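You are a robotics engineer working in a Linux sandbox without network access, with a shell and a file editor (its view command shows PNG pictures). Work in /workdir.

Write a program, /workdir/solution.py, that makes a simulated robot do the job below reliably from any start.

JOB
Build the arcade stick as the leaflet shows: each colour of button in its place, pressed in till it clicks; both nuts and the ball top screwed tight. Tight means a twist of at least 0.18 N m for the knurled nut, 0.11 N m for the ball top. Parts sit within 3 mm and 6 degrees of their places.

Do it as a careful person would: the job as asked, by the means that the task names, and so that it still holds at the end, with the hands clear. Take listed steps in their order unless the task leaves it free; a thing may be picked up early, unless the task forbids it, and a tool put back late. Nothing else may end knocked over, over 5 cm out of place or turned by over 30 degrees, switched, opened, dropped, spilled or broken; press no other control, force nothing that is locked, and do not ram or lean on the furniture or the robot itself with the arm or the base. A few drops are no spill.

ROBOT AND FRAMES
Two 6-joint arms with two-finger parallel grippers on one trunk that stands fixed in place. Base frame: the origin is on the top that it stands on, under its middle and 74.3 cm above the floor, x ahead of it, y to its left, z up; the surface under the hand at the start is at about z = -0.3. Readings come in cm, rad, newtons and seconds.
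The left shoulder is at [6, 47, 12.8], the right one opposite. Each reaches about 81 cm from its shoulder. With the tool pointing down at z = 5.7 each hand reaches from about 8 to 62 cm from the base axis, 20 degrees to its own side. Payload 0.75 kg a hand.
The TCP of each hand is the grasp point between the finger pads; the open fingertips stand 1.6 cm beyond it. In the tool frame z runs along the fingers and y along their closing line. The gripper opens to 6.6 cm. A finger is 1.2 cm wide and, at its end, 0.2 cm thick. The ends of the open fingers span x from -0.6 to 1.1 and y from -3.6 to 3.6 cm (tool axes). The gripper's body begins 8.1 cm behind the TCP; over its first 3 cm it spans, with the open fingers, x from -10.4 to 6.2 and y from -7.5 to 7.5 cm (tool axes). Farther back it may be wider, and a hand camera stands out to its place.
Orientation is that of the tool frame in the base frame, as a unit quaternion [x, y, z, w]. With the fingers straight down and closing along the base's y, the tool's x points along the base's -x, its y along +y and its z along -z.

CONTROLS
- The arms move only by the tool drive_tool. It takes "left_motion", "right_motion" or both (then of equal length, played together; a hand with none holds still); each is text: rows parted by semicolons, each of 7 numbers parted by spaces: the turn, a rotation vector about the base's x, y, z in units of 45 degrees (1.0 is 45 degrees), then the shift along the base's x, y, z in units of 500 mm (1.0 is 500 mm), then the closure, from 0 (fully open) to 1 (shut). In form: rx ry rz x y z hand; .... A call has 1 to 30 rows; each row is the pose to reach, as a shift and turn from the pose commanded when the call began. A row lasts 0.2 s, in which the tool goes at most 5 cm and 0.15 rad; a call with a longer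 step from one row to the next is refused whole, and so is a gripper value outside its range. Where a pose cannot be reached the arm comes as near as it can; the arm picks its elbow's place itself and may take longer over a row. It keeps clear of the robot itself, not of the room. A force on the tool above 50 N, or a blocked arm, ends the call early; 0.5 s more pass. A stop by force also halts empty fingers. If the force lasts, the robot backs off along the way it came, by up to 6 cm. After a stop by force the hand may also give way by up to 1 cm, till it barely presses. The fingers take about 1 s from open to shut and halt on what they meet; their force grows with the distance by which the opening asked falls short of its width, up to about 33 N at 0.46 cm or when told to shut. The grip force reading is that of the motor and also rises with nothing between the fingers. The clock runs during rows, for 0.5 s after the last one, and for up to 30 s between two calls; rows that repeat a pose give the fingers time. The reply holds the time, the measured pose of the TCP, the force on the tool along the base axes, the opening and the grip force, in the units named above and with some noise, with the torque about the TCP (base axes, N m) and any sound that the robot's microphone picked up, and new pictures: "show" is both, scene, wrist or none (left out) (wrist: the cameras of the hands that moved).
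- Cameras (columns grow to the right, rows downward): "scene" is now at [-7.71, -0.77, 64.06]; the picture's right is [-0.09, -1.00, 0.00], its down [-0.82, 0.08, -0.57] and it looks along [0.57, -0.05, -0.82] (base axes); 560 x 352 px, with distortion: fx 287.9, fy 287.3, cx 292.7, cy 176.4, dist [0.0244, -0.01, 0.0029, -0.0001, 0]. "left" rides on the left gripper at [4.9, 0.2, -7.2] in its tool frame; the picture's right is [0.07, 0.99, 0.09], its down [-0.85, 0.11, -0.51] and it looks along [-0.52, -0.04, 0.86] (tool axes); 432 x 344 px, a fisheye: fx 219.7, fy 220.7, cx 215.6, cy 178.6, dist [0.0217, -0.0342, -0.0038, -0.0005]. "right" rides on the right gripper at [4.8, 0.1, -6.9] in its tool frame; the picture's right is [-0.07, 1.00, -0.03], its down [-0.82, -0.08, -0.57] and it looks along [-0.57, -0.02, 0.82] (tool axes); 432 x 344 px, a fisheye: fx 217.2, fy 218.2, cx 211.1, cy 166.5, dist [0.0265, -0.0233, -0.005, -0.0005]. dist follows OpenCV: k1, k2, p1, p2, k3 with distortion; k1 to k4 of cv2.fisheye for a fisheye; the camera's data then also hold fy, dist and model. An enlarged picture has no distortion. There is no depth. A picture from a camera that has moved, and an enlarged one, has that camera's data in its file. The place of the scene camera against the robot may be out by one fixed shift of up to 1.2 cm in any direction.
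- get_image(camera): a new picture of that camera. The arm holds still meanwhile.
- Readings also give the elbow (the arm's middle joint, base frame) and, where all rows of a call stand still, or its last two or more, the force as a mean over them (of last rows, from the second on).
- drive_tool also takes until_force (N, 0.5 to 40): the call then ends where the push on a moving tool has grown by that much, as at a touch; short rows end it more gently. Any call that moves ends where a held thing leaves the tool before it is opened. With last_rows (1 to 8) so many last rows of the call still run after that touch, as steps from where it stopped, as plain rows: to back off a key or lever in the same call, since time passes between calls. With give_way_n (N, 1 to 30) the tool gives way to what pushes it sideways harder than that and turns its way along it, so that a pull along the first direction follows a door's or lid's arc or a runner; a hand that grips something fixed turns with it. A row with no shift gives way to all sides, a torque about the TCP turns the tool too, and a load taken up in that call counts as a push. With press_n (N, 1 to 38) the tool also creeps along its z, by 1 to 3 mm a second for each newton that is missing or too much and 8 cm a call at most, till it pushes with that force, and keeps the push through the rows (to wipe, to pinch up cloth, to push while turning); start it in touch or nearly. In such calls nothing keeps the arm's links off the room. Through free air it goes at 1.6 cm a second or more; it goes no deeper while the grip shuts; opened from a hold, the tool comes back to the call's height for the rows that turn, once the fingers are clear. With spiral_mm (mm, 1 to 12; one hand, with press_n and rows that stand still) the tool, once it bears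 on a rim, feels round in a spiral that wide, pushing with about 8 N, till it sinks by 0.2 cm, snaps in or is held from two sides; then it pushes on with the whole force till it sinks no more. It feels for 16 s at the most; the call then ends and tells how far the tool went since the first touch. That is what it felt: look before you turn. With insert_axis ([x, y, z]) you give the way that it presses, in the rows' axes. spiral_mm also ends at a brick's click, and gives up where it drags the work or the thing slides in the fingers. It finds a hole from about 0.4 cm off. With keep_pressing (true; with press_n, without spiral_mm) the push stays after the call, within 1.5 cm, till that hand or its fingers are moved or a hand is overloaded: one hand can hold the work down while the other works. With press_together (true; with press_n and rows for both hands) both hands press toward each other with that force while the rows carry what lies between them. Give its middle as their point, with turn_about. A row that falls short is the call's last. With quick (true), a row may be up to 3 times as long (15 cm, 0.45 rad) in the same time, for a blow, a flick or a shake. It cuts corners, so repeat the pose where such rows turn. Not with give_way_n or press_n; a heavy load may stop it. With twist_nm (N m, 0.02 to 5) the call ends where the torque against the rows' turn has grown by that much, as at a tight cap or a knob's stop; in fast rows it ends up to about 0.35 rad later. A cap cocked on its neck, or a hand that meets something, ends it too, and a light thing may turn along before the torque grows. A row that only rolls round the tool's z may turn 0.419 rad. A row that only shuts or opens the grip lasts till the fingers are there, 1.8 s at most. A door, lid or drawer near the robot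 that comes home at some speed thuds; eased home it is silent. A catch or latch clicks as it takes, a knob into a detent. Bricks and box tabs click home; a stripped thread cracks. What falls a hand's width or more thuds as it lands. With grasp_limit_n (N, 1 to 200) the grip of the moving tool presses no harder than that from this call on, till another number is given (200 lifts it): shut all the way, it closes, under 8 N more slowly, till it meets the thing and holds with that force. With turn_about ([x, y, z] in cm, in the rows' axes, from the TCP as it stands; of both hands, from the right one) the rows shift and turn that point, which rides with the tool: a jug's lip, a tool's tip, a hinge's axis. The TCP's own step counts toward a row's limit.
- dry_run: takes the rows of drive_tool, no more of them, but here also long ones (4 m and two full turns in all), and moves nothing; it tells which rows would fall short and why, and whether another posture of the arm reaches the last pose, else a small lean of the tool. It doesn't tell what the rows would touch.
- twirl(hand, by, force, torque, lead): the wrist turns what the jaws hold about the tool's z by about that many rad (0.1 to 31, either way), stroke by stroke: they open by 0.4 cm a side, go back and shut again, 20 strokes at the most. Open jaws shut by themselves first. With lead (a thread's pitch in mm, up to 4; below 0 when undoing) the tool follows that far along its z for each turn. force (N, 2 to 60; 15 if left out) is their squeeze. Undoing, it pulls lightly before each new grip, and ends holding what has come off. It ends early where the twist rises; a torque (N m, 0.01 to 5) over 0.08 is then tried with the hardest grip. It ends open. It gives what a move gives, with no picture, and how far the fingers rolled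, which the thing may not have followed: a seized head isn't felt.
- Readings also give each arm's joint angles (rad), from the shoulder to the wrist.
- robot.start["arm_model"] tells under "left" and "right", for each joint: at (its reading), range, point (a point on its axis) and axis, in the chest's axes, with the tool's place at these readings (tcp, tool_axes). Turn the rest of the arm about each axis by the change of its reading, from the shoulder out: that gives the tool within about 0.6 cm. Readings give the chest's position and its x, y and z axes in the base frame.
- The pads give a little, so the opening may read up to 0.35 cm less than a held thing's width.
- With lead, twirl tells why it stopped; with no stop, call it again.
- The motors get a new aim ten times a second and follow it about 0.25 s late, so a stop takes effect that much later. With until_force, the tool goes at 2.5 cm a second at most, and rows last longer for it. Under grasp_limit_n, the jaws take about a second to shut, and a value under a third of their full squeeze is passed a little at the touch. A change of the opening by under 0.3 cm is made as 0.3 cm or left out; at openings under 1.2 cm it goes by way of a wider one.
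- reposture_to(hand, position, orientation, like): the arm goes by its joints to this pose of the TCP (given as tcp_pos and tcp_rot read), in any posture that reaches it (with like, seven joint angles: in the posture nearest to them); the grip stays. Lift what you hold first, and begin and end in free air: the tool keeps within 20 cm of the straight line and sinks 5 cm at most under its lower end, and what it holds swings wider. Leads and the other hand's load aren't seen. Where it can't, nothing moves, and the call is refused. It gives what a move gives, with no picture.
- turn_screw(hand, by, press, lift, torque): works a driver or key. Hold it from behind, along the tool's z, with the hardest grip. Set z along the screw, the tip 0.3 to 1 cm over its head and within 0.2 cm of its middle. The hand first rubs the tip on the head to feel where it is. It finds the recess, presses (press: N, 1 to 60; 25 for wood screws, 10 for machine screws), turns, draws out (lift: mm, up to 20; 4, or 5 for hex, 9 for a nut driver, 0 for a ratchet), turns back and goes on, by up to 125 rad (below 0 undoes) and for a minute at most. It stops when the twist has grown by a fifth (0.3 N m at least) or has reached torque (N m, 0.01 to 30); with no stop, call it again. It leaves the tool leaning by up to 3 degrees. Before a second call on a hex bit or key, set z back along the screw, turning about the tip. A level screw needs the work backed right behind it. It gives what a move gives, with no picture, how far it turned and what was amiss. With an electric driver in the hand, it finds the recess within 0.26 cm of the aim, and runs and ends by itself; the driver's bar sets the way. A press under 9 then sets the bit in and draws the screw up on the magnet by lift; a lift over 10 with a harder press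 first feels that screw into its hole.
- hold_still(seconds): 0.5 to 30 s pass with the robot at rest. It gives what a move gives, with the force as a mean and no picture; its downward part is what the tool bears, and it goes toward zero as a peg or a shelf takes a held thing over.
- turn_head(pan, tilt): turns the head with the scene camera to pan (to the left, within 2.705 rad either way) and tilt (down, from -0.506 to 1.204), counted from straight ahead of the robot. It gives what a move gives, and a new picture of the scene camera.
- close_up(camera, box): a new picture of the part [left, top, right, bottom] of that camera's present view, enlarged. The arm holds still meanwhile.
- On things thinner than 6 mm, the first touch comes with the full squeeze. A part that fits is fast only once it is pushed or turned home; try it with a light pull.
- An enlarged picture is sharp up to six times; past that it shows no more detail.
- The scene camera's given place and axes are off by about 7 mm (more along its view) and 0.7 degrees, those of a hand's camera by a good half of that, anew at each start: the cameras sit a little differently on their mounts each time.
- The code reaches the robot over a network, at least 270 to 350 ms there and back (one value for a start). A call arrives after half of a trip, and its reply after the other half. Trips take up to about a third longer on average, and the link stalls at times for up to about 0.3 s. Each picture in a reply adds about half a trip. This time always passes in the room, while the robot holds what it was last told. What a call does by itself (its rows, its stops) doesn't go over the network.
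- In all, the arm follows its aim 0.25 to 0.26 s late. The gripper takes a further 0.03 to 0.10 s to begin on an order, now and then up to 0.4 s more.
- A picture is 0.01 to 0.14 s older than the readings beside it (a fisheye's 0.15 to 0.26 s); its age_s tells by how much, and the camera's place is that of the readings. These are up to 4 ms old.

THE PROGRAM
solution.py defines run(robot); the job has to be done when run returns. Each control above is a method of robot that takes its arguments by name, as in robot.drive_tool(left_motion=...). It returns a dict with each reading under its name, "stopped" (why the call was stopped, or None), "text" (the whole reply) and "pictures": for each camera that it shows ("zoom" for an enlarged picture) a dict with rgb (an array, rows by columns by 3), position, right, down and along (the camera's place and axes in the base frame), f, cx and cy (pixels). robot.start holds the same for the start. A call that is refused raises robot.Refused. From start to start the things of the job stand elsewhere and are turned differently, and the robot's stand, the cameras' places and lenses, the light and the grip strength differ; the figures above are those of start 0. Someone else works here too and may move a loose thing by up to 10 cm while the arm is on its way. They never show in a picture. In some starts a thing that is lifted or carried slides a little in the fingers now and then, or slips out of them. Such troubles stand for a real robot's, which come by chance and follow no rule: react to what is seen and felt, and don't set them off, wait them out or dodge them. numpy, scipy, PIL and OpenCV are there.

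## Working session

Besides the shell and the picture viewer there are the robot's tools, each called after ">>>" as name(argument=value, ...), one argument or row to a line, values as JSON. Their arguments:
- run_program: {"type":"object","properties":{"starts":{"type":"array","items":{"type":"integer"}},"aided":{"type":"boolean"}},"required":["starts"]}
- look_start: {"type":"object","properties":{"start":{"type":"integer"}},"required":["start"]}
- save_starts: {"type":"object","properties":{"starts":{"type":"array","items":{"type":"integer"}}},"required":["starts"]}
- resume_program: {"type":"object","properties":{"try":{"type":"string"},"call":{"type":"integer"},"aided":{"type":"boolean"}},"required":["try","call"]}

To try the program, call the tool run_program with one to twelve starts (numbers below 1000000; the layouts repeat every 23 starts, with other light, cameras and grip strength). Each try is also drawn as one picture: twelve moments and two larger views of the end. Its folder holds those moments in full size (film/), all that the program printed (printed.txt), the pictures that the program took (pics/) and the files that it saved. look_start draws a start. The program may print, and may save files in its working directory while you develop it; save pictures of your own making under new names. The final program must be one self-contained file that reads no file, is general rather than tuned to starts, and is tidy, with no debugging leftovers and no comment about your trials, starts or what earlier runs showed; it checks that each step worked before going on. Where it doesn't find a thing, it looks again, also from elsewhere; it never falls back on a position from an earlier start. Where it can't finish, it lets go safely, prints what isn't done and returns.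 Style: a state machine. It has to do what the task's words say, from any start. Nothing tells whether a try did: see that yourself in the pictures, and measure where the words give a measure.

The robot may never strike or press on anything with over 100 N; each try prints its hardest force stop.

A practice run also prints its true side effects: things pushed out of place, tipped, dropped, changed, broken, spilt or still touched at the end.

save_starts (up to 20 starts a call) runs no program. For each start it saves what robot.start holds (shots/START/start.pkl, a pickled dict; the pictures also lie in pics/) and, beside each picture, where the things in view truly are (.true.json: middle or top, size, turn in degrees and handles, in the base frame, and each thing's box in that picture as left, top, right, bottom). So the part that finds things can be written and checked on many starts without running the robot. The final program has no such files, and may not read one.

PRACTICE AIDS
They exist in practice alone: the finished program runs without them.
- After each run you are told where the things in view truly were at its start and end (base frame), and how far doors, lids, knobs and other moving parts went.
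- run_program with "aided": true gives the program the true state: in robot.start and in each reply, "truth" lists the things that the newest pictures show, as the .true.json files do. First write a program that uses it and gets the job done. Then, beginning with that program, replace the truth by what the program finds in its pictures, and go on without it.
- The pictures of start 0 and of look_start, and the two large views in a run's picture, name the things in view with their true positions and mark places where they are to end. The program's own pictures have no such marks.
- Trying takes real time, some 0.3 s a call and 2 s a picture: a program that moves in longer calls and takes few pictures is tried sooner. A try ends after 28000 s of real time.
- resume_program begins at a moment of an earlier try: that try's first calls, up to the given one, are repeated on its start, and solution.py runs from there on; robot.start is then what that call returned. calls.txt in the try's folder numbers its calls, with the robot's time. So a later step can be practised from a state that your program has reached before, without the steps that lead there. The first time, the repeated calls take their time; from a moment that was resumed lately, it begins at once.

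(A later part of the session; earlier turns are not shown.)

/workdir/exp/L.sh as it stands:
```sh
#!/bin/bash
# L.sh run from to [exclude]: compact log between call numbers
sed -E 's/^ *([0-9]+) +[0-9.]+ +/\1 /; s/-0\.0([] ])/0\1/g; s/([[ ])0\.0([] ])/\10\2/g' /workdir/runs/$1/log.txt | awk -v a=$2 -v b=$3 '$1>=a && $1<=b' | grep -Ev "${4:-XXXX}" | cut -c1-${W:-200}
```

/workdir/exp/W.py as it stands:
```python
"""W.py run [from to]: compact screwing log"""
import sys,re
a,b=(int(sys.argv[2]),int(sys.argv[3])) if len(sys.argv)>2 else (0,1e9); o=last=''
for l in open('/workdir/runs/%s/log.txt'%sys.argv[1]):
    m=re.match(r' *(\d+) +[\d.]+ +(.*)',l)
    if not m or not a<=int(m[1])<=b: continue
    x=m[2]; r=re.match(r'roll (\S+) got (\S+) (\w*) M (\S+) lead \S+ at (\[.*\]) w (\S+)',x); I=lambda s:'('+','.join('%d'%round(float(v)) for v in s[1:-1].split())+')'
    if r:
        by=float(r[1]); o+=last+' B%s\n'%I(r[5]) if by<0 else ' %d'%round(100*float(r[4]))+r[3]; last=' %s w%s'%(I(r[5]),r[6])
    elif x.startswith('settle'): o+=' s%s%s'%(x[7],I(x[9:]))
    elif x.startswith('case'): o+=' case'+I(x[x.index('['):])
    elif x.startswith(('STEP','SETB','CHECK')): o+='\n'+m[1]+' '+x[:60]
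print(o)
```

```bash
cd /workdir && python3 exp/W.py 024_start2 | cut -c1-260;  python3 exp/W.py 024_start4 | cut -c1-260
```

```text
102 STEP joystick unit left cost 0.1 lean -0.00  r 21 44 s1(0,0,0) s1(-1,0,0) case(0,0,0,0,0,0) s1(1,1,0) case(0,0,0,0,0,0) case(0,0,0,0,0,0)
124 CHECK -0.10 panel z 5.16 TRUE [2.2 -0.1] z [1.5, 9.8] tilt 0
124 STEP mounting plate left cost 1.7 lean -0.00  r 42 44 s1(-1,0,0) s2(1,0,1) case(0,0,0,0,0,0) s1(1,0,2) s1(0,0,-1) case(0,0,0,0,0,0) case(0,0,0,0,0,0)
148 CHECK 0.05 panel z 5.19 TRUE [2.0 -1.1] z [4.9, 5.4] tilt 0
148 STEP knurled nut left cost 2.7 lean -0.00  r 29 48 s1(0,0,0) s1(0,-1,0) case(0,1,0,0,0,0) s1(0,0,0) case(0,0,0,0,0,0) 7 case(1,0,0,0,0,0)
170 CHECK 0.48 panel z 5.22 TRUE [1.9 -1.2] z [5.9, 7.3] tilt 0 case(0,-1,-1,0,0,0) s1(0,1,2) 4 7 8 9 2 4 3 3 1 8 4 8 (-2,0,8) w2.30 B(-1,2,7)
 s1(1,0,-1) 0 3 4 8 5 -2 5 3 3 2 0 0 (1,1,6) w2.36 B(-1,1,6)
 s1(-1,1,-1) 3 1 5 4 7 4 2 4 3 2 0 0 (-1,1,6) w2.27 B(-1,1,7)
 s1(0,0,0) 1 -1 2 4 0 7 4 5 4 2 2 4 (1,1,7) w2.36 B(1,0,7)
 2 5 0 5 0 4 4 6 4 7 6 0 (1,1,7) w2.27 B(1,0,6)
 s1(0,1,-1) 1 1 2 4 6 5 7 12 2 8 5 4 -1 (1,1,8) w2.36 B(-1,-2,9)
 s1(-1,-1,-1) 0 3 2 4 1 6 2 8 4 15 37 35 case(0,0,1,0,0,0)
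293 CHECK 0.12 panel z 5.20 TRUE [1.3 -0.3] z [5.4, 6.8] tilt 0
293 STEP knurled nut left cost 2.7 lean -0.00  r 46 40 s1(-1,0,-1) s1(0,0,1) case(0,0,0,0,0,0) s1(1,0,0) case(0,1,0,0,0,0) 5 case(0,0,0,0,0,0)
320 CHECK 0.55 panel z 5.13 TRUE [0.9 1.1] z [5.9, 7.3] tilt 0 case(0,-1,0,0,0,0) s1(0,0,0) -2 3 2 0 -3 3 3 -4 5 2 3 4 (1,0,6) w2.34 B(1,0,6)
 s1(0,0,-1) 6 8 0 4 3 4 6 7 9 0 5 4 (0,0,7) w2.27 B(0,1,7)
 3 5 1 -1 4 2 -2 5 3 -2 1 4 (-1,0,6) w2.36 B(-1,1,6)
 s1(0,0,1) 3 1 7 2 6 2 3 7 2 2 5 0 (1,0,8) w2.27 B(1,1,8)
 s1(-1,0,0) 9 6 4 6 3 0 6 5 -5 3 -4 5 (0,0,8) w2.36 B(1,1,8)
 s1(0,0,0) 3 -5 6 9 7 2 4 6 6 -3 4 12 (1,0,9) w2.29 B(0,1,9)
 9 7 2 3 2 1 0 1 4 16 26 33 41 case(0,0,0,0,0,0)
442 CHECK 0.10 panel z 5.13 TRUE [1.8 2.1] z [5.4, 6.8] tilt 0
442 STEP dust washer left cost 0.0 lean -0.00  r 42 44 s1(-2,0,0) s1(0,1,-1) case(-1,0,0,0,0,0) s1(0,0,0) case(0,0,0,0,0,0) case(0,0,0,0,0,0)
468 CHECK -0.05 panel z 5.16 TRUE [1.4 -0.1] z [5.4, 5.7] tilt 0
468 STEP shaft sleeve left cost 0.0 lean -0.00  r 50 44 s1(0,-1,1) s1(1,1,-1) case(0,0,0,0,0,0) s1(0,0,-1) case(0,0,0,0,0,0) case(0,0,0,0,0,0)
499 CHECK -0.15 panel z 5.20 TRUE [1.4 -0.1] z [5.7, 8.7] tilt 0
499 STEP ball top left cost 0.0 lean -0.00  r 26 44 s1(-1,1,0) s1(0,0,-1) case(0,0,0,0,0,0) s1(-1,-1,-1) case(0,0,0,0,0,0) s1(0,1,-1) s1(0,-1,0) 7 case(1,-1,0,0,0,0)
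528 CHECK 0.33 panel z 5.17 TRUE [1.7 0.9] z [9.3, 12.5] tilt 0 case(-1,0,0,0,0,0) s1(0,1,0) 2 2 4 8 3 4 4 6 5 4 6 3 4 -1 5 (0,0,44) w3.20 B(2,0,44)
 s1(0,1,0) 1 -1 3 2 4 1 7 9 3 3 2 4 2 1 0 (0,0,44) w3.13 B(-2,-3,44)
 s1(-1,0,-1) 4 10 4 5 3 6 5 1 3 9 5 1 1 0 1 (1,0,44) w3.28 B(-1,-2,45)
 s1(0,0,1) 5 9 1 3 10 0 1 6 4 4 0 6 5 2 4 (0,1,46) w3.20 B(1,0,46)
 s1(1,0,0) 9 3 5 4 5 7 8 3 2 8 9 2 6 2 -1 4 (1,0,44) w3.28 B(2,2,44)
 s1(0,0,-1) 7 4 4 6 3 0 3 -1 4 2 1 2 2 3 (1,0,44) w3.19 B(1,-1,44)
 s1(0,-1,2) 1 4 6 6 6 2 2 1 1 3 11 49 58 60 71 81 94 40 52 40 47 52 48 78 89 case(0,0,0,0,0,0)
682 CHECK -0.17 panel z 5.16 TRUE [1.4 0.9] z [8.8, 12.0] tilt 0

96 STEP joystick unit left cost 1.4 lean -0.00  r 38 47
98 SETBACK grasp the joystick unit is not where it was
108 STEP joystick unit left cost 3.1 lean -0.26  r 38 47 s1(2,0,0) s2(1,0,-1) case(0,-2,0,0,0,0) s1(0,1,-1) case(0,0,0,0,0,0) case(0,0,0,0,0,0)
132 CHECK -0.14 panel z 4.86 TRUE [0.8 -0.9] z [1.5, 9.3] tilt 0
132 STEP mounting plate left cost 1.6 lean -0.00  r 32 47 s1(0,-2,0) s1(0,0,0) case(0,0,0,0,0,0) s1(0,1,1) s1(-1,0,0) case(0,0,0,0,0,0) case(0,0,-1,0,0,0)
155 CHECK 0.01 panel z 4.86 TRUE [-0.2 0.1] z [4.7, 5.2] tilt 0
155 STEP knurled nut left cost 2.8 lean -0.00  r 24 42 s1(2,0,-1) s1(-1,0,0) case(0,0,0,0,0,0) s1(0,1,-2) case(0,0,0,0,0,0) 6 case(0,-1,-1,0,0,0)
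181 CHECK 0.50 panel z 4.83 TRUE [-0.8 -0.9] z [5.7, 7.0] tilt 0 case(0,1,0,0,0,0) s2(1,0,-2) 2 3 1 2 2 0 4 8 6 2 7 3 (0,3,6) w2.12 B(1,2,6)
 s2(-1,-1,0) 10 4 8 11 9 3 9 4 8 6 1 8 1 (0,1,6) w2.08 B(-1,1,6)
 s1(-1,0,0) 4 0 0 6 4 5 7 2 3 9 2 5 (-2,2,7) w2.12 B(-3,1,8)
 s1(0,1,-1) -1 5 1 2 10 4 2 3 10 2 5 4 (-3,2,6) w2.12 B(-4,2,9)
 s1(-1,1,1) 3 -1 7 -1 4 0 7 5 4 5 3 3 (-5,-1,10) w2.12 B(-5,-3,11)
 s3(-1,1,-2) 5 1 -2 -2 -1 9 -1 3 8 6 5 7 (-2,5,7) w2.16 B(4,3,10)
 s2(1,0,-2) 6 6 2 1 0 3 8 3 1 6 6 -2 (0,2,6) w2.08 B(-1,1,7)
 4 1 2 -2 16 32 38 case(-3,2,0,0,0,2)
321 CHECK -0.01 panel z 4.87 TRUE [0.2 -1.7] z [5.2, 6.5] tilt 0
321 STEP knurled nut left cost 2.8 lean -0.00  r 49 51 s1(0,-2,1) s2(0,0,0) case(0,0,1,0,0,0) s1(1,1,1) case(0,0,0,0,0,0) 1 case(0,0,0,0,0,0)
345 CHECK 0.51 panel z 4.88 TRUE [1.1 -1.2] z [5.7, 7.0] tilt 0 case(0,1,1,0,0,0) s1(-1,0,1) 8 1 5 3 5 3 3 -1 2 1 3 5 (0,-1,7) w2.12 B(0,-1,10)
 s1(1,0,1) 7 5 1 5 3 4 4 6 3 5 2 1 (-1,-1,7) w2.20 B(-1,0,8)
 4 4 4 4 3 3 3 -1 1 6 3 2 (-1,0,8) w2.12 B(-2,1,8)
 s1(0,0,-2) 1 3 4 5 7 3 0 1 1 3 2 2 (-1,0,5) w2.20 B(-1,0,6)
 s1(0,1,-1) 4 5 2 6 -2 3 2 2 2 5 6 3 (-1,1,7) w2.12 B(-1,1,8)
 s1(-1,0,1) 3 -1 8 4 5 6 6 4 3 8 6 5 (1,-1,8) w2.12 B(0,-2,7)
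 s1(0,0,-1) 3 2 4 5 6 4 3 4 6 8 2 6 (-2,1,8) w2.16 B(-1,-1,8)
 s1(0,0,-2) 7 3 9 26 34 42 case(-1,1,0,0,0,-1)
478 CHECK 0.06 panel z 4.91 TRUE [-0.2 -1.4] z [5.2, 6.5] tilt 0
478 STEP dust washer left cost 0.0 lean -0.00  r 32 46 s1(-1,0,0) s1(-1,0,0) case(0,0,0,0,0,0) s2(0,0,0) case(0,0,0,0,0,0) case(0,0,0,0,0,0)
506 CHECK 0.05 panel z 4.90 TRUE [-0.3 -0.7] z [5.2, 5.4] tilt 0
506 STEP shaft sleeve left cost 0.0 lean -0.00  r 34 46 s1(1,1,-1) s1(0,0,0) case(0,0,0,0,0,0) s1(0,-1,1) case(0,0,0,0,0,0) case(0,0,0,0,0,0)
529 CHECK 0.07 panel z 4.92 TRUE [0.8 -1.7] z [5.4, 8.2] tilt 0
529 STEP ball top left cost 0.0 lean -0.00  r 25 46 s1(0,-1,0) s1(0,0,0) case(0,0,0,0,0,0) s1(0,0,1) case(0,0,0,0,0,0) s3(0,0,-1) s1(0,0,-1) 6 case(0,0,0,0,0,0)
560 CHECK 0.39 panel z 4.86 TRUE [-0.3 -1.6] z [8.8, 11.9] tilt  case(0,1,1,0,0,0) s1(1,1,0) 3 5 2 3 5 4 6 8 2 6 1 -1 1 2 1 (0,0,40) w2.92 B(1,0,40)
 0 2 6 5 1 4 5 5 2 5 -2 2 -3 -2 (0,0,40) w2.88 B(-1,-1,41)
 1 4 3 1 2 9 1 1 3 5 10 3 5 3 4 (0,0,41) w3.04 B(1,0,41)
 0 0 2 3 5 3 3 4 1 6 6 3 8 1 6 (1,-1,41) w2.96 B(1,-1,41)
 4 4 0 1 4 5 4 5 2 4 6 6 1 2 4 (0,-1,41) w3.04 B(-1,-3,41)
 s3(0,1,-2) 6 3 7 1 2 2 -2 2 5 4 2 7 6 4 7 (0,0,41) w2.96 B(0,-1,42)
 1 2 3 3 5 7 5 5 1 2 8 1 3 5 6 (0,-1,42) w3.08 B(1,-2,42)
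 s2(0,-1,0) 0 10 16 67 64 59 17 22 25 33 41 48 36 61 12 12 31 case(1,0,0,0,0,0)
723 CHECK 0.21 panel z 4.89 TRUE [-0.3 -1.7] z [8.3, 11.4] tilt 
```

```bash
cd /workdir && W=150 exp/L.sh 024_start7 108 160; grep -il crack runs/024_start*/calls.txt; ls runs/024_start7; exp/L.sh 024_start10 396 429 | cut -c1-120
```

```text
109 settle 4 [1.6 -0.9 1.2]
111 >> drive_tool ['stopped in row 6 (left hand): the held thing left the tool; the commanded pose is now the measured one']
111 SETBACK grasp a move was stopped: stopped in row 6 (left hand): the held thing left the tool; the commanded pose is now the measured one
118 search 17 squa-yel 100 (43,38); moun-pla 99 (43,22); shaf-bla 95 (26,17); ball-red 93 (48,-4); dust-red 91 (35,15); larg-yel 84 (8,7); larg-pla 83
118 STEP mounting plate left cost 3.8 lean 0.26  r 45 54
120 hover 0.51 [-3.7 7.5 4.4 -0.1 -0.1 0.4]
121 settle 1 [-0.8 0.2 0.6]
124 settle 3 [0.3 -0.4 0]
127 held 0.52 [0 0 0.1 -0.2 0 0.0] open 6.16/6.22
129 held 0.50 [0 0 0.2 0 0 -0.1] open 6.16/6.22
129 case 1.00 267 [-0.7 -0.3 0.5 0.1 -0.1 0]
129 sight miss [-0.7 -0.9 -0.2] z 6.22 TRUE [-12.2 3.8] z [11.8, 12.4] tilt 0
130 settle 1 [0 -0.4 1.7]
131 SETBACK insert something is in the hand's way
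135 held 0.54 [-0.2 0 0.1 0 0 0.0] open 6.16/6.22
135 case 1.00 246 [-0.1 0.2 -0.1 0 0 0]
135 sight miss [0.4 -0.2 0.4] z 4.89 TRUE [-12.1 2.8] z [10.3, 11.0] tilt 1
137 settle 2 [0.2 0.1 -0.4]
138 SETBACK insert something is in the hand's way
142 SETBACK recover the hand does not come up
146 held 0.53 [0 0 0.1 0 0.0 0] open 6.16/6.22
146 case 1.00 265 [-0.1 -0.1 0.2 0 0.0 0]
146 sight miss [0.7 -0.3 0.2] z 6.15 TRUE [-13.1 2.8] z [11.7, 12.3] tilt 0
147 settle 1 [0.9 0.2 0.9]
148 SETBACK insert something is in the hand's way
152 held 0.52 [0.2 0 0.2 -0.1 0 0] open 6.16/6.22
152 case 1.00 252 [0.2 0.2 -0.3 0 0 0]
152 sight miss [-0.4 0.3 0.3] z 4.91 TRUE [-12.1 1.8] z [10.3, 11.0] tilt 1
154 settle 2 [0 -0.4 1.4]
155 SETBACK insert something is in the hand's way
159 held 0.51 [-0.3 0 -0.1 0.2 0.1 0] open 6.16/6.22
159 case 1.00 252 [-0.3 -0.2 0.1 0 0 0]
159 sight miss [0.5 0.1 0.1] z 5.04 TRUE [-13.1 2.8] z [10.4, 11.2] tilt 1
160 settle 1 [0.6 -0.3 -0.4]
calls.txt
film
film.png
log.txt
pics
printed.txt
rec.pkl
solution.py
396 case 0.96 819 [-0.5 0.2 -0.1 -0.4 -0.4 0.1]
396 CHECK 0.22 panel z 5.47 TRUE [1.2 0.8] z [6.1, 9.3] tilt 0
396 STEP ball top right cost 1.3 lean 0.16  r 34 58
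399 hover 0.97 [-2.0 -8.7 -4.4 0 0 0]
400 settle 1 [0.6 -1.2 -0.5]
401 settle 1 [-0.9 0.7 0.6]
404 held 0.95 [0.8 -0.3 0 0.1 0.1 0] open 3.60/3.71
406 held 1.00 [0.2 0.4 0 -0.1 0.1 0] open 3.60/3.71
406 case 0.90 524 [-0.7 0.5 0.5 -0.1 -0.1 -0.1]
406 sight miss [0.9 1.8 0] z 6.17 TRUE [0.1 -1.2] z [11.9, 15.5] tilt 0
409 settle 3 [0 2.0 5.2]
410 held 1.00 [-0.1 -0.1 0 0.0 0 0] open 3.60/3.71
410 case 0.89 477 [0 0.1 -0.3 0 0 0]
410 sight miss [0.2 -2.1 0] z 5.81 TRUE [1.0 2.8] z [11.5, 15.1] tilt 1
414 settle 4 [0.1 0.2 -0.7]
415 sink 8 miss [3.9 -2.2 0] z 4.87 F -4
416 sink 8 miss [3.5 -2.8 0] z 4.86 F 15
416 amends [0.2 0.3 -0.4]
419 settle 2 [-0.4 -0.1 0.6]
420 trim 6 miss [0.1 -0.4 0] z 5.01 F -6
421 sink 6 miss [0.7 0.9 0] z 4.71 F -3
422 sink 6 miss [-0.1 0.1 0] z 4.70 F 4
423 sink 8 miss [0.2 -0.1 0] z 4.53 F 0
424 sink 8 miss [0.2 0 0.0] z 4.53 F 2
425 roll 0.60 got 0.548  M -0.70 lead 47 at [0 -2.2 55.8] w 3.54 g 33
425 release miss [-0.6 2.3 0] z 4.44
429 case 0.84 400 [-0.3 -0.1 0.3 0 -0.2 0.1]
429 CHECK 0.57 panel z 5.51 TRUE [1.2 0.8] z [10.1, 13.6] tilt 0
```

```bash
cd /workdir && cat src/52_planning.py src/50_bench.py; cat exp/P.py
```

```text
# --------------------------------------------------------------------------
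# Planning grips and routes
# --------------------------------------------------------------------------

LEANS = (0.0, 0.08, 0.16, -0.16, 0.26, -0.26, 0.38, -0.38, 0.52)
# A grip is a lean, and how far short of a part's middle the fingers stay. Short grips only serve
# to fetch a part from close by the robot's body.
FITTING_GRIPS = [(lean, 0.0) for lean in LEANS]
FETCHING_GRIPS = FITTING_GRIPS + [(-0.52, 0.0), *itertools.product((-0.38, -0.52, -0.66), (0.35, 0.7))]
LEAN_COST, RELAY_COST = 8.0, 4.0
GRIP_DEPTH = 0.8
# After three quarters of a turn the fingers close across their last line, and so centre the hand both ways.
FULL_STROKE = 1.5 * math.pi
HARMLESS_LEAN = 0.09
LONGEST_REACH = 70.0
HOVER = 1.3
DESCENT = 3.5  # after so long a way straight down, the joints stick in a way that can be foreseen


@dataclass
class Carry:
    """A plan to take a part from one pose to another; hold is the tool's pose in the part's frame."""

    cost: float
    arm: Arm
    part: Part
    hold: np.ndarray
    source: np.ndarray
    target: np.ndarray
    step: Step = None


def hold_for(kind, scale, lean, skew=0.0, short=0.0):
    """The tool's pose in the frame of a part that it holds, leaning about the fingers' closing line."""
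    rotation = turn(-Y * lean) @ DOWN
    height = kind.tips * scale + GRIP_DEPTH * math.cos(lean) + 0.6 * abs(math.sin(lean))
    return upright(Z * height, skew) @ pose(X * short - rotation @ Z * (FINGERTIP - GRIP_DEPTH), rotation)


def stance_cost(arm, tool, lift, fingers, obstacles):
    """How awkward it is to bring the tool down to a pose from some way above it."""
    high = arm.chain.reach(shifted(tool, Z * lift))
    low = None if high is None else arm.chain.reach(tool)
    if low is None:
        return math.inf
    room = min(clearance(arm_balls(arm, posture, fingers), obstacles) for posture in (low, (low + high) / 2))
    spare = leeway(arm, low)
    if room < 0.1 or spare < -GUARD_DOUBT / 2:
        return math.inf
    failures = sum(length(step_between(tool, bad) * [0.5, 0.5, 0.5, 5, 5, 3]) < 1 for bad in arm.bad_stances)
    return (2.0 * max(1.5 - room, 0) ** 2 + 2.0 * max(GUARD_DOUBT + 0.5 - spare, 0) ** 2
            + 4.0 * max(0.6 - high[2], 0) + 0.15 * low[5] ** 2 + 4.0 * failures)


def best_stance(arm, kind, frame, hold, lift, opening, obstacles):
    """The cost and the pose of the handiest among a part's poses that look the same."""
    fingers = finger_balls(min(opening, FULL_OPENING))
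    first = 0.0 if kind.period else arm.bearing(frame[:3, 3]) - yaw_of(frame)
    frames = [nudged(frame, (0, 0, 0, 0, 0, first + yaw)) for yaw in np.arange(0, 6.28, kind.period or math.pi / 8)]
    stances = sorted(((stance_cost(arm, turned @ hold, lift, fingers, obstacles), turned) for turned in frames),
                     key=lambda stance: stance[0])
    for cost, turned in stances[:3]:
        tool = turned @ hold
        if cost < math.inf and (leeway(arm, arm.chain.reach(tool)) > GUARD_DOUBT + 0.5 or arm.admits(tool, lift)):
            return cost, turned
    return math.inf, None


def hover_lift(part, scale):
    """How far over its grip on a part the hand stops to look at it."""
    return part.shape.height - part.kind.tips * scale + 2.2


def plan_carry(bench, arm, part, target, step=None, source=None):
    """The best way for one arm to take a part to its seat, or to a pose on the table, or None."""
    kind, best = part.kind, None
    source = part.frame if source is None else source
    if max(length((frame[:3, 3] - arm.chain.shoulder)[:2]) for frame in (source, target)) > LONGEST_REACH:
        return None
    width = kind.width * bench.scale
    drop = 2.0 if step is None else (step.entry + HOVER - lowest_held(step)) * bench.scale + 0.1
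    at_source, at_target = bench.obstacles(part), bench.obstacles(part, step)
    for (lean, short), skew in itertools.product(FITTING_GRIPS if step else FETCHING_GRIPS, kind.skews):
        cost = LEAN_COST * (abs(lean) + short) + abs(skew)
        if best and cost > best.cost:
            continue
        hold = hold_for(kind, bench.scale, lean, skew, short)
        put_cost, put = best_stance(arm, kind, target, hold, drop, width + 0.8, at_target)
        if put_cost == math.inf:
            continue
        take_cost, take = best_stance(arm, kind, source, hold, hover_lift(part, bench.scale), width + 1.4, at_source)
        cost += put_cost + take_cost
        if cost < (best.cost if best else math.inf):
            best = Carry(cost, arm, part, hold, take, put, step)
    return best


def lowest_floor(step):
    """The height over the panel of what lies round a part's seat."""
    return 0.5 if step.home > 0.4 else 0.0


def lowest_held(step):
    """The least height of a part's foot over the panel at which the fingers still have room."""
    return max(step.home, lowest_floor(step) - step.kind.tips + 0.1)


def plan_fitting(bench, arms, part, step, source=None):
    target = bench.seat(step, lowest_held(step))
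    return cheapest(plan_carry(bench, arm, part, target, step, source) for arm in arms)


def free_spots(bench, part, near):
    """Poses on the table with room all round for a part, the nearest to a point first."""
    obstacles = [thing for thing in bench.obstacles(part) if thing[0] is not TABLE_TOP]
    spots = grid(np.arange(6.0, 50, 3), np.arange(-36.0, 37, 3), (bench.table,), 0)[:, :3]
    room = np.array([clearance((spot[None] + Z, np.array([part.shape.radius])), obstacles) for spot in spots])
    costs = np.linalg.norm((spots - near)[:, :2], axis=1) - 4 * room
    return [upright(spots[i]) for i in np.argsort(costs) if room[i] > 1.5]


def plan_relay(bench, arms, part, step):
    """The best way to put a part on a spot from which an arm can take it on to its seat, or None."""
    givers = [arm for arm in arms if plan_carry(bench, arm, part, part.frame)]
    nearby = part.spot + 12 * unit(30 * X - part.spot)
    spots = free_spots(bench, part, nearby)[:9:3] + free_spots(bench, part, 18 * X)[:30:3] if givers else []
    plans = []
    for spot, yaw in itertools.product(spots, np.arange(0, part.kind.period or 0.1, math.pi / 4)):
        target = nudged(spot, (0, 0, 0, 0, 0, yaw))
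        onward = plan_fitting(bench, arms, part, step, source=target)
        plan = onward and cheapest(plan_carry(bench, arm, part, target) for arm in givers)
        if plan:
            plan.cost += RELAY_COST + onward.cost
            plans.append(plan)
            if onward.cost < 2.5:
                break
    return cheapest(plans)


def plan_setting_down(bench, arm, part, hold):
    """A pose on the table for a part that is in the hand."""
    for spot in free_spots(bench, part, arm.tool[:3, 3] + 15 * unit(arm.foot - arm.tool[:3, 3]))[::2]:
        put = best_stance(arm, part.kind, spot, hold, 2.0, FULL_OPENING, bench.obstacles())[1]
        if put is not None and length(spot[:3, 3] - arm.foot) > 22:
            return put
    raise Setback(f"there is no room to put the {part.kind.name} down")


def plan_turning(bench, arm, step):
    """The angle of the strokes in which an arm can screw a part, and the tool's pose where they begin."""
    foot = bench.seat(step)[:3, 3]
    lift = bench.shapes[step.kind].height - step.kind.tips * bench.scale + 1.6
    for lean in np.arange(0, max(LEANS), 0.02):
        tool = upright(foot, arm.bearing(foot)) @ hold_for(step.kind, bench.scale, lean)
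        if arm.chain.reach(shifted(tool, Z * lift + 0.3 * unit(foot - arm.foot))) is not None:
            stroke = FULL_STROKE if lean < HARMLESS_LEAN else 2 * math.asin(HARMLESS_LEAN / lean)
            return stroke, nudged(tool, (0, 0, 0, 0, 0, -stroke / 2)), lift
    return 0.0, None, lift


def cheapest(plans):
    return min(filter(None, plans), key=lambda plan: plan.cost, default=None)


def raised(arm, posture, height, drawn_in):
    """The tool's pose at a height over a posture, as far out as the arm easily reaches there."""
    tool = arm.chain.forward(posture)
    inward = (arm.chain.shoulder - tool[:3, 3]) * [1, 1, 0]
    for back in np.arange(min(drawn_in, max(length(inward) - 28, 0)), 30):
        goal = shifted(tool, Z * max(height - tool[2, 3], 0) + unit(inward) * back)
        joints = arm.chain.solve(goal, posture)
        if joints is not None and joints[2] >= min(posture[2], 0.5) - 0.01:
            return goal
    raise Setback("the hand cannot be raised")


def route(arm, goal, load, obstacles):
    """Postures that take the tool up, over all obstacles, and down to a pose."""
    start, end = arm.posture, arm.chain.reach(goal)
    if end is None:
        raise Setback("a pose is out of reach")

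    def room(postures):
        return min(clearance(arm_balls(arm, posture, load), obstacles) for posture in postures)

    best = (-math.inf, None)
    for height, drawn_in in ((7, 0), (10, 0), (13, 0), (17, 0), (21, 0), (21, 10), (27, 20)):
        up = arm.line(start, raised(arm, start, height, drawn_in))
        over = arm.chain.solve(raised(arm, end, max(height, goal[2, 3] + DESCENT), drawn_in), end)
        across = arm.swing(up[-1], over) + [over]
        down = arm.line(over, goal)
        margin = min(room(across) - 2.2, room(up) - min(room([start]), 1.0) + 0.3,
                     room(down) - min(room([end]), 1.0) + 0.3)
        best = max(best, (margin, up + across + down), key=lambda option: option[0])
        if margin > 0:
            break
    if best[0] < -1.2:
        raise Setback("there is no free way for the hand")
    return best[1]
# --------------------------------------------------------------------------
# What is known about the things on the table
# --------------------------------------------------------------------------

TABLE_TOP = Shape(Prism(200.0, -5.0, 0.0))


class CaseLost(Setback):
    """A hand's camera does not show the case where it was."""


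class Bench:
    """The case, the leaflet and the parts, as they were last seen."""

    def __init__(self, arms, case, scale):
        self.case, self.scale = case, scale
        self.table = case[2, 3] - CASE_HEIGHT * scale
        self.panel, self.body = PANEL.scaled(scale), CASE_BODY.scaled(scale)
        self.studs = Shape(*(Prism(0.3, 0, STUD_HEIGHT, at=stud) for stud in STUDS)).scaled(scale)
        self.shapes = {kind: kind.shape.scaled(scale) for kind in KINDS}
        self.fixtures = TRUNK + [(ARM_BASE, pose(arm.foot)) for arm in arms]
        self.loose = []
        self.fitted = []

    def seat(self, step, height=None):
        """The pose of a step's part when it is home, or at another height over the panel."""
        return self.case @ pose(np.r_[step.place, step.home if height is None else height] * self.scale)

    def fitted_parts(self, except_at=None):
        return [(self.shapes[step.kind], self.seat(step)) for step in self.fitted if step.place != except_at]

    def obstacles(self, part=None, step=None):
        """All that is in a hand's way, but for the part that it takes and the seat that it fills."""
        things = [(other.shape, other.frame) for other in self.loose if other is not part]
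        things += self.fixtures + [(TABLE_TOP, pose(Z * (self.table - 1.5)))]
        if step is None:
            return things + self.fitted_parts() + [(self.body, self.case), (self.studs, self.case)]
        return things + self.fitted_parts(step.place) + [(self.body, shifted(self.case, -1.5 * Z))]

    def find(self, view, spots, reach):
        """The loose parts that a picture shows near some spots."""
        cover_all(view, self.fixtures + self.fitted_parts() + [(self.studs, self.case)])
        view.cover(carry(self.case, self.body.pieces[0].ring(0)))
        spots = np.c_[np.array(spots)[:, :2], np.full(len(spots), self.table)]
        parts = find_parts(view, self.shapes, self.table, self.scale, spots, reach)
        solid = self.fixtures + [(self.body, self.case)]
        return distinct(part for part in parts
                        if clearance((part.middle[None], np.array([part.shape.core])), solid) > -0.8)

    def knows(self, part):
        return any((known.kind, known.paint) == (part.kind, part.paint) and length(known.spot - part.spot) < 1.0
                   for known in self.loose)

    def note(self, parts, outdating=False):
        """Adds parts that were seen. Those from a better view outdate what was known at their spots."""
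        better = [part for part in parts if outdating and part.merit > 0.65]
        kept = [old for old in self.loose if all(length((old.spot - new.spot)[:2]) > 2 for new in better)]
        self.loose = distinct(kept + [part for part in parts if part.merit > 0.45])

    def sight_part(self, view, part, frame):
        """A loose part as a picture shows it near a pose, or None."""
        cover_all(view, self.fixtures)
        view.cover(carry(self.case, self.body.pieces[0].ring(0)))
        fit = track(view, part.shape, frame, lying_doubt(part.kind, 1.5, 0.3), 2.0)
        seen = judge(view, paint_map(view), part.kind, part.shape, fit.frame)
        return seen if seen.merit > 0.4 and seen.paint == part.paint else None

    def landmarks(self):
        """The panel, with the studs, and with the shaft and the plate once they are in."""
        pieces = [*self.panel.pieces, *self.studs.pieces]
        for step in self.fitted:
            if step.kind in (STICK, PLATE):
                foot = np.r_[step.place, step.home] * self.scale
                pieces += [piece.moved(foot) for piece in self.shapes[step.kind].solids if piece.top + foot[2] > 0]
        return Shape(*pieces)

    def sight_case(self, view, covers=(), reach=0.8):
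        """Brings the case's pose in line with a picture of a hand's camera."""
        clear, landmarks = view.clear.copy(), self.landmarks()
        cover_all(view, [(self.shapes[step.kind], self.seat(step)) for step in self.fitted
                         if step.kind not in (STICK, GATE, PLATE)] + list(covers))
        fit = track(view, landmarks, self.case, (0.5, 0.5, 0.3, 0.005, 0.005, 0.02), reach,
                    anchor=carry(inverse(self.case), view.on_level(view.centre, self.case[2, 3])))
        if fit.support < 0.55:
            fit = search_case(view, landmarks, self.case, 4.0)
        if fit.support < 0.5 or fit.count < 20:
            raise CaseLost("the case is not where it was")
        self.case = refine(view, self.panel, fit.frame, (0.07, 0.07, 0.02, 0.001, 0.001, 0.008), reaches=(4, 3, 2)).frame
        view.clear = clear
        return fit


def cover_all(view, things):
    for shape, frame in things:
        for piece in shape.solids:
            view.cover(carry(frame, piece.hull()))
"""P.py run:n,n,... [run:n...] -> pics/a.png with fits drawn; env C=cols, K=scale, RAW=1"""
from lib import *
ims=[]
for arg in sys.argv[1:]:
    run,ns=arg.split(':'); R=recs(run); sc=[r['scale'] for r in R if r['kind'] in('cal','snap')]; sc=sc[0] if sc else 1; ns=[int(n) for n in ns.split(',')]
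    V=views([r for r in R if r['n'] in ns or r['kind']=='cal'])
    for v in V:
        it=[((PANEL if r['name']=='case' else [k for k in KINDS if k.name==r['name']][0].shape).scaled(sc),r['frame']) for r in R if r['kind']=='fit' and r['n']==v.n]
        im=overlay(v,[] if os.environ.get('RAW') else it,k=float(os.environ.get('K',1)),dim=False); cv2.putText(im,'%s:%d'%(run[4:],v.n),(4,14),0,.45,(255,255,0),1); ims.append(im)
mont(ims,int(os.environ.get('C',3)),'a')
```

```bash
cd /workdir && W=150 exp/L.sh 024_start7 98 111; cd exp; python3 P.py 024_start7:104,120,129; cd ..; cat src/24_fitting.py src/44_parts.py
```

```text
98 release miss [0.5 -0.5 -0.1] z -1.30
102 case 0.93 915 [0.2 -0.1 0 0 -0.1 0]
102 CHECK -0.42 panel z 5.24 TRUE [-0.2 0.8] z [1.4, 10.4] tilt 0
102 STEP mounting plate left cost 1.7 lean -0.00  r 44 54
104 hover 0.98 [-2.3 3.6 -2.0 0.6 -0.1 0.2]
105 settle 1 [-0.9 -0.3 -0.4]
109 settle 4 [1.6 -0.9 1.2]
111 >> drive_tool ['stopped in row 6 (left hand): the held thing left the tool; the commanded pose is now the measured one']
111 SETBACK grasp a move was stopped: stopped in row 6 (left hand): the held thing left the tool; the commanded pose is now the measured one
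# --------------------------------------------------------------------------
# Fitting a shape's edges to a picture
# --------------------------------------------------------------------------

WARMTH = np.array([0.6, 0.4, -0.7], np.float32)
PROFILE_STEP = 0.5


@dataclass
class Fit:
    """A fitted pose, the share of its edges that the picture bears out, and its weight."""

    frame: np.ndarray
    support: float
    count: int
    information: np.ndarray


def outline_in(view, shape, frame):
    """The edge points that the picture shows: places, pixels, normals and stripe marks."""
    to_camera = inverse(view.pose) @ frame
    points, along, stripe = shape.edges(inverse(to_camera)[:3, 3])
    pixels = view.project_local(carry(to_camera, points))
    tangents = unit(view.project_local(carry(to_camera, points + 0.01 * along)) - pixels)
    return points, pixels, tangents[:, ::-1] * [1, -1], stripe


def edge_offsets(view, pixels, normals, stripe, reach, pixels_per_cm):
    """How far along each normal the picture's edge lies, and how clear it is (0 to 1)."""
    offsets = np.arange(-reach - 6, reach + 6.01, PROFILE_STEP)
    grid = pixels[:, None] + normals[:, None] * offsets[None, :, None]
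    sideways = (normals[:, ::-1] * [1, -1])[:, None] * min(1.5, 0.07 * pixels_per_cm)
    profile = (view.sample(grid - sideways) + view.sample(grid) + view.sample(grid + sideways)) / 3
    slope = ndimage.gaussian_filter1d(profile, 0.8 / PROFILE_STEP, axis=1, order=1) / PROFILE_STEP
    strength = np.linalg.norm(slope, axis=2)
    if stripe.any():
        width = np.clip(0.08 * pixels_per_cm, 0.9, 3.0) / PROFILE_STEP
        warm = profile[stripe] @ WARMTH
        strength[stripe] = (ndimage.gaussian_filter1d(warm, width, axis=1)
                            - ndimage.gaussian_filter1d(warm, 1.8 * width, axis=1))
    before, here, after = strength[:, :-2], strength[:, 1:-1], strength[:, 2:]
    offsets = offsets[1:-1]
    peak = (here > before) & (here >= after) & (here > view.grain) & (np.abs(offsets) <= reach)
    merit = np.where(peak, np.sqrt(np.abs(here)) * np.exp(-(offsets / reach) ** 2), 0.0)
    rows, best = np.arange(len(pixels)), merit.argmax(1)
    a, b, c = before[rows, best], here[rows, best], after[rows, best]
    fine = np.clip(0.5 * (a - c) / np.minimum(a - 2 * b + c, -1e-6), -1, 1)
    floor = ndimage.minimum_filter1d(here, int(8 / PROFILE_STEP) + 1, axis=1)[rows, best]
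    clarity = np.clip((b - floor) / (1.2 * view.grain) - 0.5, 0, 1) * peak[rows, best]
    return offsets[best] + PROFILE_STEP * fine, clarity


def refine(view, shape, frame, spread, prior=None, reaches=(5, 4, 3, 2, 2)):
    """Draws the shape onto the picture's edges; spread is the doubt about the prior pose."""
    prior = frame if prior is None else prior
    stiffness = np.diag(1 / np.asarray(spread, float) ** 2)
    for reach in reaches:
        points, pixels, normals, stripe = outline_in(view, shape, frame)
        shown = view.shows(pixels)
        if shown.sum() < 12:
            return Fit(frame, 0.0, 0, np.zeros((6, 6)))
        points, pixels, normals = points[shown], pixels[shown], normals[shown]
        scale = view.pixels_per_cm(carry(frame, points.mean(0)))
        miss, clarity = edge_offsets(view, pixels, normals, stripe[shown], reach, scale)
        moved = [view.project(carry(nudged(frame, step), points)) for step in 1e-4 * np.eye(6)]
        jacobian = ((np.array(moved) - pixels) * normals).sum(2).T / 1e-4
        away, step = step_between(prior, frame), np.zeros(6)
        for width in (0.6, 0.4, 0.3):
            weight = 2 * clarity / (1 + ((miss - jacobian @ step) / (width * reach)) ** 2) ** 2
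            information = jacobian.T @ (jacobian * weight[:, None])
            step = np.linalg.solve(information + stiffness, jacobian.T @ (weight * miss) - stiffness @ away)
        frame = nudged(frame, step)
    tolerance = max(0.9, 0.035 * scale)
    borne = clarity * (np.abs(miss - jacobian @ step) < tolerance)
    return Fit(frame, float(borne.mean()), int(borne.sum()), information)


def best_shifts(view, shape, frame, reach_cm, keep=1, anywhere=False):
    """The shifts in the picture at which the shape's edges fit best, with their merits."""
    points, pixels, normals, stripe = outline_in(view, shape, frame)
    shown = np.flatnonzero(view.shows(pixels) | anywhere)
    if len(shown) < 12:
        return []
    shown = shown[::len(shown) // 200 + 1]
    reach = reach_cm * view.pixels_per_cm(carry(frame, points[shown].mean(0)))
    stride = 1 if reach < 12 else 2 if reach < 36 else 3
    steps = stride * np.arange(-int(reach / stride) - 1, int(reach / stride) + 2)
    shifts = np.stack(np.meshgrid(steps, steps), -1).reshape(-1, 2)
    spots = np.rint(pixels[shown]).astype(int) + shifts[:, None]
    columns, rows = np.clip(spots, 0, [view.width - 1, view.height - 1]).transpose(2, 0, 1)
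    slant = np.arctan2(normals[shown, 1], normals[shown, 0])
    layers = np.where(stripe[shown], EDGE_LAYERS, np.rint(slant / math.pi * EDGE_LAYERS) % EDGE_LAYERS)
    merit = view.edge_maps(stride)[layers.astype(int), rows, columns].mean(1).reshape(len(steps), -1)
    peaks = np.flatnonzero(merit == ndimage.maximum_filter(merit, 5))
    peaks = peaks[np.argsort(-merit.flat[peaks])[:keep]]
    return [(float(merit.flat[i]), shifts[i]) for i in peaks]


def slid(view, frame, anchor, shift, level):
    """The frame moved so that its anchor point shifts by so many pixels."""
    point = carry(frame, anchor)
    pixel = view.project(point) + shift
    if level:
        return shifted(frame, view.on_level(pixel, point[2]) - point)
    return shifted(frame, view.eye + view.rays(pixel) * length(point - view.eye) - point)


def track(view, shape, frame, spread, reach_cm, level=True, anchor=None):
    """Finds the shape near where it is expected."""
    anchor = Z * shape.height * 0.6 if anchor is None else anchor
    shifts = best_shifts(view, shape, frame, reach_cm, keep=2)
    starts = [frame] + [slid(view, frame, anchor, shift, level) for _, shift in shifts]
    return max((refine(view, shape, start, spread, frame) for start in starts), key=lambda fit: fit.support)
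# --------------------------------------------------------------------------
# Finding loose parts
# --------------------------------------------------------------------------

PAINTS = ("other", "plain", "black", "red", "orange", "yellow", "green", "blue")
# The range of each colour's hue, and its least saturation.
COLOURS = {"red": (-25, 13, 0.42), "orange": (13, 43, 0.48), "yellow": (43, 80, 0.34),
           "green": (95, 175, 0.28), "blue": (180, 222, 0.42)}


@dataclass(eq=False)
class Part:
    """A part of the kit, and where it was last seen."""

    kind: Kind
    paint: str
    shape: Shape
    frame: np.ndarray
    merit: float = 1.0

    @property
    def spot(self):
        return self.frame[:3, 3]

    @property
    def middle(self):
        return carry(self.frame, Z * self.shape.height / 2)


def paints_of(rgb, white):
    """The index in PAINTS for each pixel of an image, given how a plain surface looks in it."""
    hue, saturation, value = cv2.split(cv2.cvtColor((rgb / white).astype(np.float32), cv2.COLOR_RGB2HSV))
    hue = wrap(hue - 120, 360) + 120
    paints = np.where(saturation < 0.24, PAINTS.index("plain"), 0).astype(np.uint8)
    paints[value < 0.42] = PAINTS.index("black")
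    for name, (low, high, least) in COLOURS.items():
        paints[(hue > low) & (hue <= high) & (saturation > least) & (saturation * value > 0.13)] = PAINTS.index(name)
    return paints


def paint_map(view):
    """The paints of a picture that mostly shows the plain table."""
    smooth = cv2.GaussianBlur(view.rgb, (0, 0), 0.8)
    pixels = smooth[view.clear > 0] if view.clear.mean() > 0.05 else smooth.reshape(-1, 3)
    brightness = pixels.max(1)
    plain = (pixels.min(1) > 0.65 * brightness) & (brightness > 0.5 * np.percentile(brightness, 90))
    return paints_of(smooth, np.median(pixels[plain] if plain.any() else pixels, axis=0) + 1)


def paint_shares(view, paints, shape, frame):
    """The share of each paint within a shape's outline."""
    inside = np.zeros_like(paints)
    for piece in shape.solids:
        cv2.fillConvexPoly(inside, cv2.convexHull(np.rint(view.project(carry(frame, piece.hull()))).astype(np.int32)), 1)
    inside = cv2.erode(inside, np.ones((3, 3), np.uint8)) & view.clear
    counts = np.bincount(paints[inside > 0], minlength=len(PAINTS))
    return dict(zip(PAINTS, counts / max(counts.sum(), 1)))


def lying_doubt(kind, aside, height):
    """The doubt about the pose of a part that stands on its foot."""
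    return (aside, aside, height, 0.008, 0.008, 0.2 if kind.period else 1e-4)


def judge(view, paints, kind, shape, start):
    """The part that the picture shows near a pose, with a merit from 0 to 1."""
    fit = refine(view, shape, start, lying_doubt(kind, 1.0, 0.3), reaches=(6, 4, 3, 2, 2))
    shares = paint_shares(view, paints, shape, fit.frame)
    paint = max(kind.paints, key=shares.get)
    shown = view.shows(outline_in(view, shape, fit.frame)[1]).mean()
    return Part(kind, paint, shape, fit.frame, fit.support * min(1, shares[paint] / 0.7) ** 2 * min(1, shown / 0.6))


def find_parts(view, shapes, table, scale, spots, reach):
    """All that looks like a part within reach of these spots on the table."""
    paints, found = paint_map(view), []
    for spot in spots:
        pixel = view.project(spot + Z)
        half = (reach + 1.5) * view.pixels_per_cm(spot)
        (left, top), (right, bottom) = np.maximum([pixel - half, pixel + half], 0).astype(int)
        window = np.s_[top:bottom, left:right]
        clear = view.clear[window] > 0
        if (view.edge_maps(1)[:EDGE_LAYERS, top:bottom, left:right].max(0)[clear] > 0.5).sum() < 12:
            continue
        present = np.bincount(paints[window][clear], minlength=len(PAINTS)) > view.pixels_per_cm(spot) ** 2
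        for kind, shape in shapes.items():
            if not any(present[PAINTS.index(paint)] for paint in kind.paints):
                continue
            yaws = np.arange(0, kind.period, 0.65 / shape.radius) if kind.period else [0.0]
            anchor, starts = Z * shape.solids[0].top * 0.8, []
            for level, yaw in itertools.product(LEVELS.get(kind, (0.0,)), yaws):
                frame = upright([spot[0], spot[1], table + level * scale], yaw)
                starts += [(merit, slid(view, frame, anchor, shift, True))
                           for merit, shift in best_shifts(view, shape, frame, reach, 3, anywhere=True)]
            starts.sort(key=lambda start: -start[0])
            found += [judge(view, paints, kind, shape, start) for merit, start in starts[:3] if merit > 0.2]
    return [part for part in found if part.merit > 0.35]


def distinct(parts):
    """Of the parts that would take up the same room, the likeliest."""
    kept = []
    for part in sorted(parts, key=lambda part: -part.merit):
        if all(length((part.spot - other.spot)[:2]) > 0.8 * (part.shape.core + other.shape.core) for other in kept):
            kept.append(part)
    return kept
```

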